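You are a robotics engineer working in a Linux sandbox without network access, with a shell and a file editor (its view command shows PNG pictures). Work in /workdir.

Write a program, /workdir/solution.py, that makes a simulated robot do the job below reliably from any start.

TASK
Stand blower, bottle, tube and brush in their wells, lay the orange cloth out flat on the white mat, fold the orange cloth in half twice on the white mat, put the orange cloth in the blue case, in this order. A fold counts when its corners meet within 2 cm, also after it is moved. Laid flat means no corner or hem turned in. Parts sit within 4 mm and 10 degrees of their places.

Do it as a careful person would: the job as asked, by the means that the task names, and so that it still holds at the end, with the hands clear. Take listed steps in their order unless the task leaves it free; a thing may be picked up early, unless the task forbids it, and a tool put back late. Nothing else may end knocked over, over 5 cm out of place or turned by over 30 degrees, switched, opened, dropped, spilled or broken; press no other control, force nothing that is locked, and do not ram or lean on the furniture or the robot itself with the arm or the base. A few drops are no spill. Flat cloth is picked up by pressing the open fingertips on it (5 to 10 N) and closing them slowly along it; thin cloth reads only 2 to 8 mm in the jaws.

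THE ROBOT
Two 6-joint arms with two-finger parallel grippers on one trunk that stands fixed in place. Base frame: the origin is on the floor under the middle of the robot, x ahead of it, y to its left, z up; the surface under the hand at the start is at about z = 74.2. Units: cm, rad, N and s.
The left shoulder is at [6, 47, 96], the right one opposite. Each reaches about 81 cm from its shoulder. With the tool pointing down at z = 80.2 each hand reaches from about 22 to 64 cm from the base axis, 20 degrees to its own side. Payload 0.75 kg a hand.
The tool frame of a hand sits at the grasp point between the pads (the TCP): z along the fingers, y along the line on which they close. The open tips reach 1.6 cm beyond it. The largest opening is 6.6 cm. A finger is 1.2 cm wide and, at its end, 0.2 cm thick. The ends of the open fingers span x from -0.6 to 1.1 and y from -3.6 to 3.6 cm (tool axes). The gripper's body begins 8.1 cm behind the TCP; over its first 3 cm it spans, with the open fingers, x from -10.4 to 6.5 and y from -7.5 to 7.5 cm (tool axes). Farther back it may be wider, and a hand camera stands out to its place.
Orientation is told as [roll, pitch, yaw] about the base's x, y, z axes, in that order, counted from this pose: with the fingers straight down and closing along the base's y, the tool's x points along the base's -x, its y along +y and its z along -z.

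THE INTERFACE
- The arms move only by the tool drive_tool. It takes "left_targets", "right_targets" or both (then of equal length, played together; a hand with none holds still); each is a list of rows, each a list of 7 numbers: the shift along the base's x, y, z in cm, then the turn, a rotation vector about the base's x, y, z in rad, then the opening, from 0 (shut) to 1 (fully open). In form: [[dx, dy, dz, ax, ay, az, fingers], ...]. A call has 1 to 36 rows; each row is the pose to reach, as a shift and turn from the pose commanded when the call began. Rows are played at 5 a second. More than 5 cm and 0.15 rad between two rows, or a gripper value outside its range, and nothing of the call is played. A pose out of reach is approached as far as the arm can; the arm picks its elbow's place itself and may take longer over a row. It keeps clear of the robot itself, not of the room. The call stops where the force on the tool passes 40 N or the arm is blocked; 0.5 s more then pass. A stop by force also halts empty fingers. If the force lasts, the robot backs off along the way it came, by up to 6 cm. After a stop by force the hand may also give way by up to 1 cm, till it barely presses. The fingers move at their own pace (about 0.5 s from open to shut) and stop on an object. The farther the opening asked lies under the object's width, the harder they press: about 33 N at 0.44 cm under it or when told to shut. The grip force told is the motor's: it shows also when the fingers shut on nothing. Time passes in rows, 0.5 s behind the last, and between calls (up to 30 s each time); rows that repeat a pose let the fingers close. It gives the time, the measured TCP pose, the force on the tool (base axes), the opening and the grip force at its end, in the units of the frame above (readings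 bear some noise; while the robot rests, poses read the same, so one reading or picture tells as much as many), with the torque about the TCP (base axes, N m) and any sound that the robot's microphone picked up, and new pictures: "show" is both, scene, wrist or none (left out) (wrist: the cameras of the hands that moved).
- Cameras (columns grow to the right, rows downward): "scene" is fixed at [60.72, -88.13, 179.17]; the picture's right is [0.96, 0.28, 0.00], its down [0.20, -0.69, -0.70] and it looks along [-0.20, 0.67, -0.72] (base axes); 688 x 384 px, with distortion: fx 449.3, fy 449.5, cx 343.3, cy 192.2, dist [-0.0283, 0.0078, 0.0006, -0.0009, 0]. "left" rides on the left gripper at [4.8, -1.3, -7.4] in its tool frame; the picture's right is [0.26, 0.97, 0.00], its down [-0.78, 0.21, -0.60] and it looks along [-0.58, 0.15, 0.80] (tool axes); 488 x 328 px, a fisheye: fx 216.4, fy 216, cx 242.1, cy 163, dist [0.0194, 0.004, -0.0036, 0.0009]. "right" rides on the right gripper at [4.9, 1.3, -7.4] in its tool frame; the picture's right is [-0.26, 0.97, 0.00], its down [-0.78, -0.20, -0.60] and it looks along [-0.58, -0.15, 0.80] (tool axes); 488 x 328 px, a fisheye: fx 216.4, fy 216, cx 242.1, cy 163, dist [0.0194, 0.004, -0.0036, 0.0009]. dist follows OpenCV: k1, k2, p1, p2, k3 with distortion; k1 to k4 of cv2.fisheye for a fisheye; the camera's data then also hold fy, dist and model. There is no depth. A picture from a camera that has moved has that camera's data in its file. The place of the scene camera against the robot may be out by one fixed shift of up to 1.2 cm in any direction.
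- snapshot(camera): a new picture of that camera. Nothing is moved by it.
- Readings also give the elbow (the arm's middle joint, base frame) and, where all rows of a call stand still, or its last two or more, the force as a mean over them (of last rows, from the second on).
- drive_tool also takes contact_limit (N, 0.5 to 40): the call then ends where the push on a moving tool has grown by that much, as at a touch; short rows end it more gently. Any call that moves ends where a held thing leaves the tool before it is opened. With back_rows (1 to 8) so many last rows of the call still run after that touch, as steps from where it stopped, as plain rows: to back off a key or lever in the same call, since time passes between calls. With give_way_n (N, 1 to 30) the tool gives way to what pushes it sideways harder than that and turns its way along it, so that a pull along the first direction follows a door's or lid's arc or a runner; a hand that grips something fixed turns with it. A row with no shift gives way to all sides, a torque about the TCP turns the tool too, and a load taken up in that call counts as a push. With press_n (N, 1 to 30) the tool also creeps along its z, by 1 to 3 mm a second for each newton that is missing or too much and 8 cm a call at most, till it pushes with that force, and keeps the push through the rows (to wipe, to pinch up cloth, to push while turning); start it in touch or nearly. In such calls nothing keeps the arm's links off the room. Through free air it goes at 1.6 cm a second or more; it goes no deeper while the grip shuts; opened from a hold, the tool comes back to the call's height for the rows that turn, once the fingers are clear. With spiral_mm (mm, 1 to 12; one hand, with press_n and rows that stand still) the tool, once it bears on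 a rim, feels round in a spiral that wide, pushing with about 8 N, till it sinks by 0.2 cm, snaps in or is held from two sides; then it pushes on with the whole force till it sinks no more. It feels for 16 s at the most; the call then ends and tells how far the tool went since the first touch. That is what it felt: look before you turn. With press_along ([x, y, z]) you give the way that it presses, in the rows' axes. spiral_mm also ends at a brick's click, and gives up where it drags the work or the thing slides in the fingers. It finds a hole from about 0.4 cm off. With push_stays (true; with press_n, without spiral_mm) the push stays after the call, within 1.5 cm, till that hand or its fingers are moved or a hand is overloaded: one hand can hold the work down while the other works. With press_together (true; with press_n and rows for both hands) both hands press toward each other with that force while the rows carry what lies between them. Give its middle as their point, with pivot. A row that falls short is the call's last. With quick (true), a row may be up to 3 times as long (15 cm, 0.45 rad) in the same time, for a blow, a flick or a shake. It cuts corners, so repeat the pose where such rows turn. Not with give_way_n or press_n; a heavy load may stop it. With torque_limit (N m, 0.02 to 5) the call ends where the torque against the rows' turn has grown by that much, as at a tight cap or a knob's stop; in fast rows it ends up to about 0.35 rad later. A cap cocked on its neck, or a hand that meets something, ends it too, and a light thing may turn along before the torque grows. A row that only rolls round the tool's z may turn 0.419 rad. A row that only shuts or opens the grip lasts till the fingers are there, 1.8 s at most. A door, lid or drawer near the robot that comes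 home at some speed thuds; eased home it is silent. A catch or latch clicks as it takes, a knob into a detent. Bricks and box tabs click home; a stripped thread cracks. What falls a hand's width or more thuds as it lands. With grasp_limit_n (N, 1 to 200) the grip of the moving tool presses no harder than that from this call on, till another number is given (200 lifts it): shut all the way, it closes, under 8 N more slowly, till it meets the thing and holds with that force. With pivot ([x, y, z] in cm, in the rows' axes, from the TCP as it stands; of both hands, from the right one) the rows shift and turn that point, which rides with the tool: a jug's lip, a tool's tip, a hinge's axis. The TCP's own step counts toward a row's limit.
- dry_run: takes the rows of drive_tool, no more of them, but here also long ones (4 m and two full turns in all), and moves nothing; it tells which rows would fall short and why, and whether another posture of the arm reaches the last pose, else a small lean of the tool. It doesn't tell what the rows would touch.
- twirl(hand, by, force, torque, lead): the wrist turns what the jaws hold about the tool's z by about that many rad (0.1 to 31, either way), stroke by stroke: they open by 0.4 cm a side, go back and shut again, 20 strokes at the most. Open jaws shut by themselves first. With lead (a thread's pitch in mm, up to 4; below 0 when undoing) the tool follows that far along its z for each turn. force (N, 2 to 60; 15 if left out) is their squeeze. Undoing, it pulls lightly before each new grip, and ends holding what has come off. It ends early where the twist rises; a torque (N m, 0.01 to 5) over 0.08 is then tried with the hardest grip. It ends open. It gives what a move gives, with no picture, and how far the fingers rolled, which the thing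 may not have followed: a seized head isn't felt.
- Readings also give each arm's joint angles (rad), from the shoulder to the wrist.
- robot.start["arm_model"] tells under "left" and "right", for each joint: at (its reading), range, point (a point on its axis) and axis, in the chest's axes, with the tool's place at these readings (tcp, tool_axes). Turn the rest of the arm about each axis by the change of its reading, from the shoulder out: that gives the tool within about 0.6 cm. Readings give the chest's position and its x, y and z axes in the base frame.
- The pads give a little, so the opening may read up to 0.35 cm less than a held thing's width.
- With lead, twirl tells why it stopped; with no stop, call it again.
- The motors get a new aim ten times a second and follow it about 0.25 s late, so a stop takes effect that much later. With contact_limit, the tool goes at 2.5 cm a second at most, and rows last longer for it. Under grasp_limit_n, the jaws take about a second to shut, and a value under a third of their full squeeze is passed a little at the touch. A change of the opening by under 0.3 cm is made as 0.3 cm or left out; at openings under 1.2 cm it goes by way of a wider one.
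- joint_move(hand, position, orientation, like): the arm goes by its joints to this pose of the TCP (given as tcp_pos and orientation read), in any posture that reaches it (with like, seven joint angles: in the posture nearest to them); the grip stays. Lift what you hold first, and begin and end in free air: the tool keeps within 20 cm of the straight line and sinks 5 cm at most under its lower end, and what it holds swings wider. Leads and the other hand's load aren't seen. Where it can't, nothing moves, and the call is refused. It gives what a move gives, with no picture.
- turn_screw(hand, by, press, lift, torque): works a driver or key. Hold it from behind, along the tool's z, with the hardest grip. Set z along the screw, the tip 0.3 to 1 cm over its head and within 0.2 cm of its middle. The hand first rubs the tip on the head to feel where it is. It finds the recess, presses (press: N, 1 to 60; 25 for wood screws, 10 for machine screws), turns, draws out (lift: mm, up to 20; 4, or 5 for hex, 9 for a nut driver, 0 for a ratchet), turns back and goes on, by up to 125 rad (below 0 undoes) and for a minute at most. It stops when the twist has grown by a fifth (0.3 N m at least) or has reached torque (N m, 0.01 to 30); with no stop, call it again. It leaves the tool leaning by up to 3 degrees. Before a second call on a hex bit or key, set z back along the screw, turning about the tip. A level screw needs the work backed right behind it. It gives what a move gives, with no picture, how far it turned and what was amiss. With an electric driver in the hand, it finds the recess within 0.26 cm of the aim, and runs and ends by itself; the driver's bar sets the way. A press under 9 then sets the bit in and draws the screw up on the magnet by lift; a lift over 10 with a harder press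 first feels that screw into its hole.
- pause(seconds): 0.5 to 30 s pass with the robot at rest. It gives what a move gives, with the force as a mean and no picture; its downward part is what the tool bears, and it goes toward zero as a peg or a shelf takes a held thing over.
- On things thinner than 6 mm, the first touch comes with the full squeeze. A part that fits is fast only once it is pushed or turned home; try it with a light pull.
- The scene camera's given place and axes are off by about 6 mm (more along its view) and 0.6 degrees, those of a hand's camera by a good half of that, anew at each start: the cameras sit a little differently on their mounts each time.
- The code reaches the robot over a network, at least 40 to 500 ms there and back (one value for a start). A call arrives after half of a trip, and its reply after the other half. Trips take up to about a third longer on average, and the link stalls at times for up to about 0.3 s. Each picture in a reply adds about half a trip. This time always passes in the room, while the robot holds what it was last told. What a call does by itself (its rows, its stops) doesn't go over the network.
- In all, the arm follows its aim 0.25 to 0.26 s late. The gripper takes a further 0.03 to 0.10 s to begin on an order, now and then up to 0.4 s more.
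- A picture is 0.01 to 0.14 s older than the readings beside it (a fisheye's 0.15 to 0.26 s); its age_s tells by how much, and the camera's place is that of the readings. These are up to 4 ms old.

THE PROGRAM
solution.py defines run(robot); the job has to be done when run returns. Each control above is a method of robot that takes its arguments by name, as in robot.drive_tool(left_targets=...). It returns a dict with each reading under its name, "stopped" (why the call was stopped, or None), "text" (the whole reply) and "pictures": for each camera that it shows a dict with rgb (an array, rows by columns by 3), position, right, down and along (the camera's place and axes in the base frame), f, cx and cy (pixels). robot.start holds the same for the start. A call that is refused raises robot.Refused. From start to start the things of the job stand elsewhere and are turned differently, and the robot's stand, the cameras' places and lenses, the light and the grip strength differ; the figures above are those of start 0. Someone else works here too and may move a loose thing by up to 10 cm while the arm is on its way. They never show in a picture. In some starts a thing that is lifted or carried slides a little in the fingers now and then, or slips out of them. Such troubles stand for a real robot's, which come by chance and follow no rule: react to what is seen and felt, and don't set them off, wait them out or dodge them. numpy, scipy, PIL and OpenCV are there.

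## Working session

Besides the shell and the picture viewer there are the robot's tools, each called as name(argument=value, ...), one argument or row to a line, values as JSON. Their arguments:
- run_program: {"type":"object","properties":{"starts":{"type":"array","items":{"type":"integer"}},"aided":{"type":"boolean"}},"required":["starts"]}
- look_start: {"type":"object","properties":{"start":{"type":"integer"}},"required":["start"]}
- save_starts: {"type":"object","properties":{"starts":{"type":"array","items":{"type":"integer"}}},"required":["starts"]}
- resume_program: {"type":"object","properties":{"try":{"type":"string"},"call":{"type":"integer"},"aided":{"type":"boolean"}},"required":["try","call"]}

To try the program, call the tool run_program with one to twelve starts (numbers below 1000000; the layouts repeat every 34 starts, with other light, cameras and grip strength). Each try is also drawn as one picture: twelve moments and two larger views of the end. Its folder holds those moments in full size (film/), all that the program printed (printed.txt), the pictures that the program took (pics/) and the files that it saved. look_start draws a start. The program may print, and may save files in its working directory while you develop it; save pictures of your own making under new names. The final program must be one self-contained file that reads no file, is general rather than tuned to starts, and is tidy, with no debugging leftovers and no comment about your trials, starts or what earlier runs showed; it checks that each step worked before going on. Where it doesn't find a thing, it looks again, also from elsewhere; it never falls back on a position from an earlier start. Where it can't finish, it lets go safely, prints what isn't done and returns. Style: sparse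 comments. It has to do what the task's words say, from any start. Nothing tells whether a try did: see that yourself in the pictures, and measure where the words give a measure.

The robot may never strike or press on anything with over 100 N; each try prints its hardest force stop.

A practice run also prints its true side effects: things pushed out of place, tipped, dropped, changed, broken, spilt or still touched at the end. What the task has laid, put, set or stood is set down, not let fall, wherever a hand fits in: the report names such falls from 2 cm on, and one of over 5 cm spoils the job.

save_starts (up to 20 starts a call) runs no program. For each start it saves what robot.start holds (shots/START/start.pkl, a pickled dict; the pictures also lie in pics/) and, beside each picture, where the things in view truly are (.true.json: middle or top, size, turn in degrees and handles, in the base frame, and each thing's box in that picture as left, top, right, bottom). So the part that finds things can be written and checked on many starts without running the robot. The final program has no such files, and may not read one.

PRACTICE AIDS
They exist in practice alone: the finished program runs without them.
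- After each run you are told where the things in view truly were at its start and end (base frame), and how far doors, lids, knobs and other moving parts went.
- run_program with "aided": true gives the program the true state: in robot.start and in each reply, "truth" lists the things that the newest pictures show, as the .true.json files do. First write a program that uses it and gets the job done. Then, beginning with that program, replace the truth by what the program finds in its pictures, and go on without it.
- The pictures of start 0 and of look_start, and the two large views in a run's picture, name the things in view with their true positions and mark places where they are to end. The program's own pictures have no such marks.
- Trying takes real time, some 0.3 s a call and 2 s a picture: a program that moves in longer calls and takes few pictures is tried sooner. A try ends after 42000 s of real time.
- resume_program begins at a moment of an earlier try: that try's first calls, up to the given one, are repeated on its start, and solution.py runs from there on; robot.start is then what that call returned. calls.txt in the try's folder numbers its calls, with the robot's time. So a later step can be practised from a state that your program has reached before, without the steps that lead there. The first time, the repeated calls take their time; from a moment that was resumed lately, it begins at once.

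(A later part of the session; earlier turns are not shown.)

```bash
cd /workdir && python3 both.py | head -80
```

```text
runs/056_start3
SEEN 0 666.7 area 853 True (1.0, 75.1) 0:0.89*3 1:0.64*0 2:0.93*1 3:0.80*2
   shape 0 [29.17 29.3  29.42 28.92] [ 0.55  0.47 -0.08  0.27] 0.28 CALL [3]
   true mid [46.17  5.81] 0:(14.3 -15.1 0.3) 1:(14.8 14.2 0.5) 2:(-14.7 15.1 0.4) 3:(-14.5 -14.3 0.1) pairs [29.3  29.51 29.5  28.81 41.87 40.95] [] top 75.1
STEP smooth
  down [ 0.03  0.05 -0.45 74.4   5.7 ] [-0.09  0.02  0.36 74.31  2.9 ]
  stroked 1.6 [(([-0.14, -0.41,  0.19]), ([ 2.9, -7.6,  4.4])), (([-0.45,  0.41,  0.03]), ([2.6, 8.1, 4.7]))] own [[60.6, -9.3, 74.5], [61.1, 20.0, 74.7], [31.7, 21.3, 74.2], [31.4, -9.1, 74.2]] open 1.0 top 75
SEEN 1 686.7 area 854 True (1.0, 75.1) 0:0.85*3 1:0.75*0 2:0.83*1 3:0.87*2
   shape 0 [29.02 29.1  29.5  29.19] [ 0.46  0.27 -0.08  0.38] 0.31 CALL [15]
   true mid [46.07  5.61] 0:(14.4 -14.8 0.3) 1:(14.8 14.4 0.5) 2:(-14.8 14.9 0.4) 3:(-14.5 -14.5 0.1) pairs [29.3  29.6  29.5  28.9  41.72 41.23] [] top 75.1
STEP first_fold
  down [ 0.17 -0.13  0.61 74.35  9.2 ] [ 0.33  0.16 -0.55 74.36  6.8 ]
  closing None [(0.25, 16.8), (0.25, 16.6)]
  pinched mid [46.19  5.68] 0:(13.1 -15.0 0.2) 1:(12.9 14.6 0.4) 2:(-13.2 15.0 0.3) 3:(-12.8 -14.5 0.1) pairs [29.6  26.1  29.5  25.91 39.9  38.83] [(0.25, 17.8), (0.25, 17.6)] top 76.5
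  hang mid [22.09  2.68] 0:(0.7 -14.8 2.9) 1:(0.1 14.5 3.9) 2:(-1.3 14.8 3.9) 3:(0.5 -14.4 3.5) pairs [29.32  1.43 29.26  0.75 29.68 28.91] [(0.25, 16.5), (0.25, 17.6)] top 92.8
  down mid [29.52  2.51] 0:(0.5 -15.1 0.1) 1:(-0.0 14.8 0.1) 2:(-0.6 14.9 0.3) 3:(0.2 -14.6 0.1) pairs [29.9   0.66 29.51  0.67 30.12 29.3 ] [(0.25, 16.5), (0.25, 17.4)] top 76.8
SEEN 2 717.9 area 431 True (0.5, 75.8) 0:0.62*0 1:0.80 2:0.81 3:0.81*2
   shape 1 [14.7  28.73 14.91 29.89] [1.07 0.23 0.25 0.64] 0.43 CALL [30]
   true mid [29.39  2.53] 0:(0.5 -15.1 0.1) 1:(-0.1 14.7 0.1) 2:(-0.6 14.9 0.3) 3:(0.2 -14.6 0.1) pairs [29.81  0.57 29.51  0.58 30.02 29.3 ] [] top 75.8
STEP second_fold
  down [-0.    0.04  0.48 74.38 13.1 ]
  closing None [(0.85, 32.2)]
  pinched mid [27.92  3.03] 0:(0.5 -12.8 0.1) 1:(0.1 12.3 0.1) 2:(-0.5 12.0 0.6) 3:(-0.0 -11.6 0.1) pairs [25.1   0.84 23.61  1.3  24.83 23.9 ] [(0.85, 32.7)] top 76.5
  hang mid [35.12  8.46] 0:(-0.2 -10.9 0.1) 1:(-4.5 8.1 0.1) 2:(1.8 1.4 5.8) 3:(3.0 1.4 6.8) pairs [19.48 10.82  1.56 14.37 13.7  12.08] [(0.82, 32.2)] top 94.7
  low mid [33.37  5.81] 0:(1.9 -9.8 0.1) 1:(-2.6 10.7 0.1) 2:(-0.6 -0.3 0.3) 3:(1.2 -0.5 0.1) pairs [21.09 11.28  1.82  9.33  9.83 11.92] [(0.82, 31.6)] top 80.5
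  down mid [32.99  4.08] 0:(1.9 -8.6 0.1) 1:(-1.2 11.5 0.1) 2:(-1.3 -1.3 0.1) 3:(0.6 -1.5 0.1) pairs [20.34 12.8   1.91  7.22  7.97 13.12] [(0.82, 32.3)] top 78.6
  case [ 36.73 -28.01  -0.  ] 0.5
SEEN 3 763.1 area 243 True (0.29, 78.4) 0:0.12 1:0.09 2:0.00*1
   shape 2 [ 8.99 17.58 19.63 23.71] [2.54 1.93 0.62 2.4 ] 2.62 CALL [57]
   true mid [32.99  4.11] 0:(2.0 -8.7 0.1) 1:(-1.3 11.4 0.1) 2:(-1.3 -1.3 0.1) 3:(0.6 -1.6 0.1) pairs [20.37 12.7   1.92  7.24  8.1  13.14] [] top 78.4
STEP spread_once
drape 0 0 [-10.91 -13.05] 1.41 0.78
  down [-0.08 -0.03 -0.18 74.64  6.1 ]
  closing None [(0.23, 27.2)]
  pinched mid [32.89  4.16] 0:(2.1 -8.6 0.1) 1:(-1.2 11.3 0.1) 2:(-1.4 -1.1 0.1) 3:(0.5 -1.6 0.1) pairs [20.17 12.4   1.96  7.18  8.28 13.01] [(0.25, 16.6)] top 78.3
SEEN 4 805.7 area 405 True (0.49, 77.1) 0:0.25 1:0.81 2:0.17*1
   shape 0 [15.54 20.2  23.61 29.53] [2.45 0.64 3.08 0.06] 2.1 CALL [73]
   true mid [35.67 13.71] 0:(9.8 8.4 0.1) 1:(-6.4 7.2 0.1) 2:(-3.0 -10.6 0.1) 3:(-0.5 -5.1 0.1) pairs [16.25 18.02  6.04 16.98 22.91 13.55] [] top 77.1
STEP spread_once
lay 1 0 0.25 False [0, 0] [-0.25  0.87] 1.0
  down [-0.01 -0.    0.45 74.44  9.7 ] [ 0.05  0.04  0.55 74.37  8.  ]
  closing None [(0.5, 25.3), (0.4, 10.8)]
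  pinched mid [36.04 12.76] 0:(10.3 7.0 0.1) 1:(-6.8 7.5 0.1) 2:(-2.8 -10.0 1.1) 3:(-0.9 -4.5 0.1) pairs [17.11 17.98  5.9  16.05 21.49 13.37] [(0.57, 16.7), (0.33, 16.1)] top 77.0
   pull 11.73 11.69 2.25
   pull 12.33 12.29 1.3
   pull 12.93 12.76 2.5
   pull 13.53 13.19 9.1
  hang own [[41.0, 19.4, 105.5], [39.7, 8.3, 89.3], [37.7, -8.4, 100.3], [41.5, 0.0, 93.0]] open 0.17 top 108.5
SEEN 5 858.1 area 506 True (0.6, 77.0) 0:0.03 1:0.88*2 2:0.04 3:0.26 4:0.00
   shape 0 [ 9.73 32.27 27.12 27.06] [0.68 0.54 2.32 1.48] 1.0 CALL [93]
   true mid [48.19  6.71] 0:(7.3 17.3 0.1) 1:(-9.4 4.0 0.1) 2:(3.2 -16.8 0.5) 3:(-1.1 -4.5 0.1) pairs [21.41 24.24 12.94 23.46 34.35 11.88] [] top 77.0
STEP spread_once
lay 0 1 0.12 False [0, 0] [-0.92 -0.25] -1.0
  down [ 0.01 -0.02 -0.46 74.43  9.6 ] [ 0.05  0.02  0.31 74.53  8.4 ]
  closing None [(0.2, 16.7), (0.25, 17.4)]
  pinched mid [48.24  6.88] 0:(5.7 17.4 0.1) 1:(-7.2 1.5 0.0) 2:(2.8 -14.0 0.1) 3:(-1.1 -4.8 0.5) pairs [20.48 18.45 10.   23.22 31.53  8.78] [(0.2, 17.2), (0.25, 17.3)] top 76.6
   pull 8.74 8.67 4.15
   pull 9.34 9.46 0.35
   pull 9.94 9.86 0.2
   pull 10.54 10.05 5.7
  hang own [[42.8, 17.3, 79.1], [43.0, 18.0, 105.3], [42.9, -4.1, 105.1], [44.5, -8.8, 82.3]] open 0.14 top 108.0
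FAILED 897.3 Traceback (most recent call last):
  File "solution.py", line 2211, in record
    try: body(c)
         ~~~~^^^
  File "solution.py", line 2403, in body
    c.pack_cloth(); c.park(*c.arms); log('DONE',c.reading['t'],c.ncalls)
    ~~~~~~~~~~~~^^
  File "solution.py", line 2029, in pack_cloth
    raise Trouble("the cloth does not come right")
<run_path>.Trouble: the cloth does not come right
```

View /workdir/v/a.png

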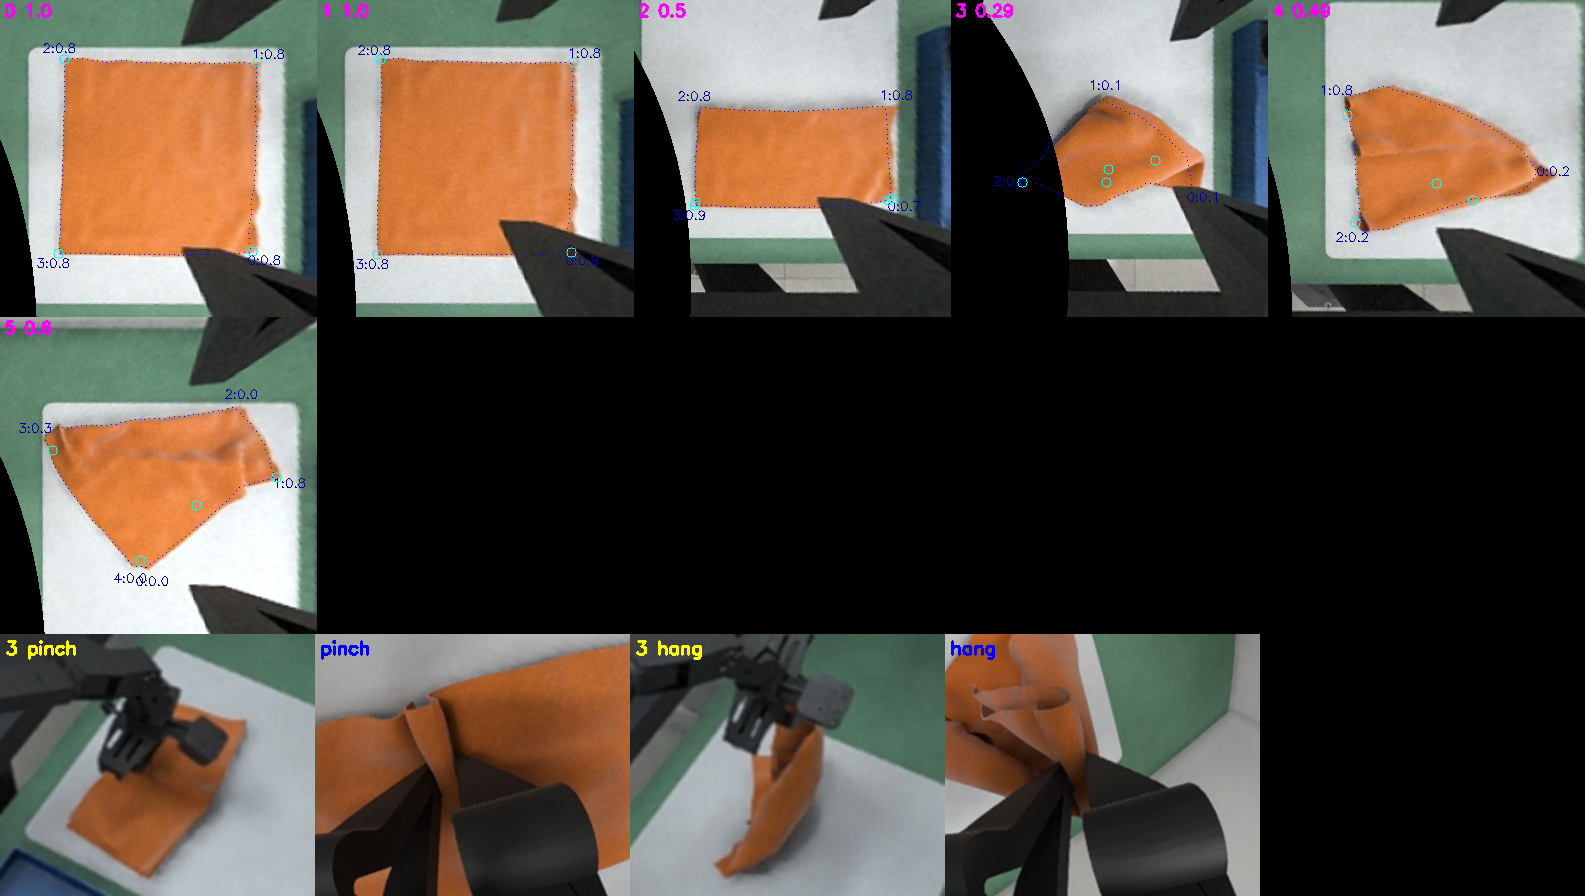

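```bash
cd /workdir && cat >> dev.py <<'E'
def tiny(c,tag,arm,n=8):
    im=c.look(arm).rgb[40:230,150:340]; im=cv2.resize(im,(197,197),interpolation=cv2.INTER_AREA); cv2.putText(im,tag,(3,14),0,.45,(0,0,255),1); SNAPS.append(im); sheet(SNAPS,'sheet.png',n,1)
def stages(c,arm,point,closing,w=6.5,press=9,rows=2,drift=0,marks=(5.5,4.5,3.5,2.5,1.3,0),slope=0,tag=''):
    v=heading(closing); g=Grip(point,closing,w,drift*w/2*v,slope=slope); assert c.can_take(arm,g)
    c.touch_down({arm:g},press); o0=cc(c); a=w; tr=[]
    for b in marks:
        sh=np.r_[np.linspace(0,1,rows+1)[1:],1]
        st=c.bear_down({arm:[(s*(a-b)/w*g.drift,(a+(b-a)*s)/6.6) for s in sh]},press,grasp_limit_n=200); a=b
        tr.append(f'{arm.opening:.1f}/{arm.tip[2]-MAT_Z:.2f}/{arm.force[2]:.0f}:'+','.join(f'{x:.1f}' for x in ((cc(c)-o0)[:,1]))); tiny(c,f'{tag} {b}',arm)
    c.call('pause',seconds=1.0); op=arm.opening; o1=cc(c)
    c.trace({arm:[(arm.tip+6*UP,closing)]},step=1.2); o2=cc(c); tiny(c,f'{op} up',arm)
    log('STAGES',tag,'w',w,'F',press,'rows',rows,'open',op,arm.opening,'up',(o2-o0)[:,1],'\n    ',' '.join(tr))
    c.trace({arm:[(g.point+g.drift+.8*UP,closing)]},step=1.2); c.unpinch({arm:g}); tiny(c,'after',arm); log('    back',(cc(c)-o0)[:,:2].ravel())
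E
cat > e37.py <<'E'
def run(robot):
    e=Exp(robot,'/workdir/runs/029_start3/packed')
    def body(c):
        c.outline=Still(); R=c.right; H=np.pi/2
        stages(c,R,np.array([32.5,2.6,0]),H,tag='a')
        stages(c,R,np.array([32.5,-5,0]),H,press=5,tag='b')
        stages(c,c.left,np.array([32.5,10,0]),H,press=9,drift=1,tag='c')
    record(e.c,robot,body)
E
./build.sh e37.py
cat > t4.py <<'E'
from lib import *
c=restore(Job,None,'/workdir/runs/029_start3/packed'); L,R=c.arms
for a,p in ((L,(59,15,0)),(L,(59,20.5,0)),(R,(59,-4,0)),(R,(59,-9.5,0))):
    g=Grip(np.array(p,float),np.pi/2,0.); print(c.can_take(a,g),c.room(g.pose),a.reach(g.pose),a.reach((g.pose[0]+5*UP,g.pose[1])),hand_gap(g.pose,0,c.obstacles()),g.pose[1][:,2])
E
python3 t4.py
```

```text
True 6.795323703190121 57.305003138096964 57.466703694441684 9.0 [ 0.18 -0.11 -0.98]
True 5.997140407588972 57.433246430864216 57.631222100199096 9.0 [ 0.08 -0.04 -1.  ]
False 0.6726730701892336 56.326705243535365 56.16133587268645 0.8335501458992614 [ 0.46  0.38 -0.8 ]
False 3.6134387777182013 56.90359523092289 56.947416447574 -1.0327298857182399 [ 0.34  0.24 -0.91]
```

resume_program(
  try="045_start3",
  call=405,
  aided=true,
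)

```text
start 3: the program ran to its end; ended at 803 s after 82 calls; force stops 0; side effects: none; picture: runs/057_start3/film.png
truly, at the start (base frame, cm): black air blower middle [65.7, 27.0, 79.4], turned -166.0 degrees; white spray bottle middle [56.9, 35.1, 79.1], turned 154.0 degrees; yellow swab tube middle [44.6, 55.5, 78.2], turned 93.0 degrees; red keyboard brush middle [54.5, 29.1, 78.6], turned -87.0 degrees; orange cloth middle [31.4, 35.8, 75.7], its own corners [[27.6, 35.3, 74.1], [34.2, 29.2, 74.1], [34.2, 30.2, 76.7], [34.9, 48.3, 74.2]], 24% lying open; white mat top [43.5, 6.0, 74.2], turned -90.0 degrees; blue case top [37.0, -27.5, 74.4], turned -90.0 degrees; blue case middle [40.2, -27.5, 75.5], turned -90.0 degrees
truly, at the end (base frame, cm): black air blower middle [51.3, -19.9, 79.8], turned 75.0 degrees; white spray bottle middle [51.5, -26.3, 79.5], turned 95.0 degrees; yellow swab tube middle [51.3, -31.6, 78.6], turned 29.0 degrees; red keyboard brush middle [51.4, -36.6, 79.0], turned -137.0 degrees; orange cloth middle [33.9, 5.0, 74.9], its own corners [[27.5, -8.2, 74.3], [29.2, 15.8, 74.3], [26.5, 16.4, 74.3], [27.1, -7.7, 74.3]], 42% lying open; white mat top [43.5, 6.0, 74.2], turned -90.0 degrees; blue case top [36.8, -27.9, 74.4], turned -90.0 degrees; blue case middle [40.0, -27.9, 75.5], turned -90.0 degrees
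```

```bash
cd /workdir && python3 both.py >/dev/null; cat $(ls -d runs/*|tail -1)/log.txt
```

```text
  down [-0.03  0.31  0.98 74.46 13.1 ]
  down [ 0.26 -0.06 -0.31 74.39 11.2 ]
STAGES a w 6.5 F 9 rows 2 open 0.3 0.3 up [ 3.3 -4.3 -7.4  4.5] 
     5.3/0.24/9:0.8,-0.1,-0.1,0.8 4.3/0.19/10:1.5,-0.7,-0.7,1.5 3.4/0.19/15:2.2,-1.2,-1.2,2.2 2.4/0.19/10:2.8,-1.6,-2.1,2.7 1.2/0.19/11:2.8,-1.6,-4.1,3.5 0.3/0.13/6:2.6,-1.7,-4.7,3.4
    back [-1.   2.2 -1.7 -3.8 -3.6 -6.8 -1.5  3.1]
  down [ 0.06  0.24 -0.04 74.41  9.5 ]
STAGES b w 6.5 F 5 rows 2 open 0.85 0.8 up [2.9 0.1 0.2 1.1] 
     5.5/0.21/7:0.5,0.0,0.0,0.5 4.5/0.23/4:1.1,0.0,0.0,1.0 3.4/0.18/7:1.5,0.0,0.0,1.3 2.5/0.18/8:2.1,0.0,0.0,1.6 1.3/0.18/5:2.5,0.0,0.0,1.8 0.8/0.23/7:2.6,0.0,0.0,1.8
    back [-0.6  1.5  0.1  0.1  0.   0.2 -0.5  0.5]
  down [ 0.11 -0.08 -0.63 74.38 15.1 ]
STAGES c w 6.5 F 9 rows 2 open 0.4 0.38 up [0.1 1.5 5.5 0.2] 
     5.5/0.16/12:0.0,-0.5,0.3,0.0 4.4/0.13/10:0.0,-0.8,1.3,0.0 3.4/0.17/10:0.0,-0.7,2.3,0.0 2.4/0.14/12:-0.1,-0.2,3.1,-0.1 1.1/0.14/11:0.0,0.2,4.2,-0.2 0.4/0.17/10:-0.1,1.2,4.9,-0.3
    back [-0.3  0.1  1.3  2.3  1.1  5.4  0.   0.2]
```

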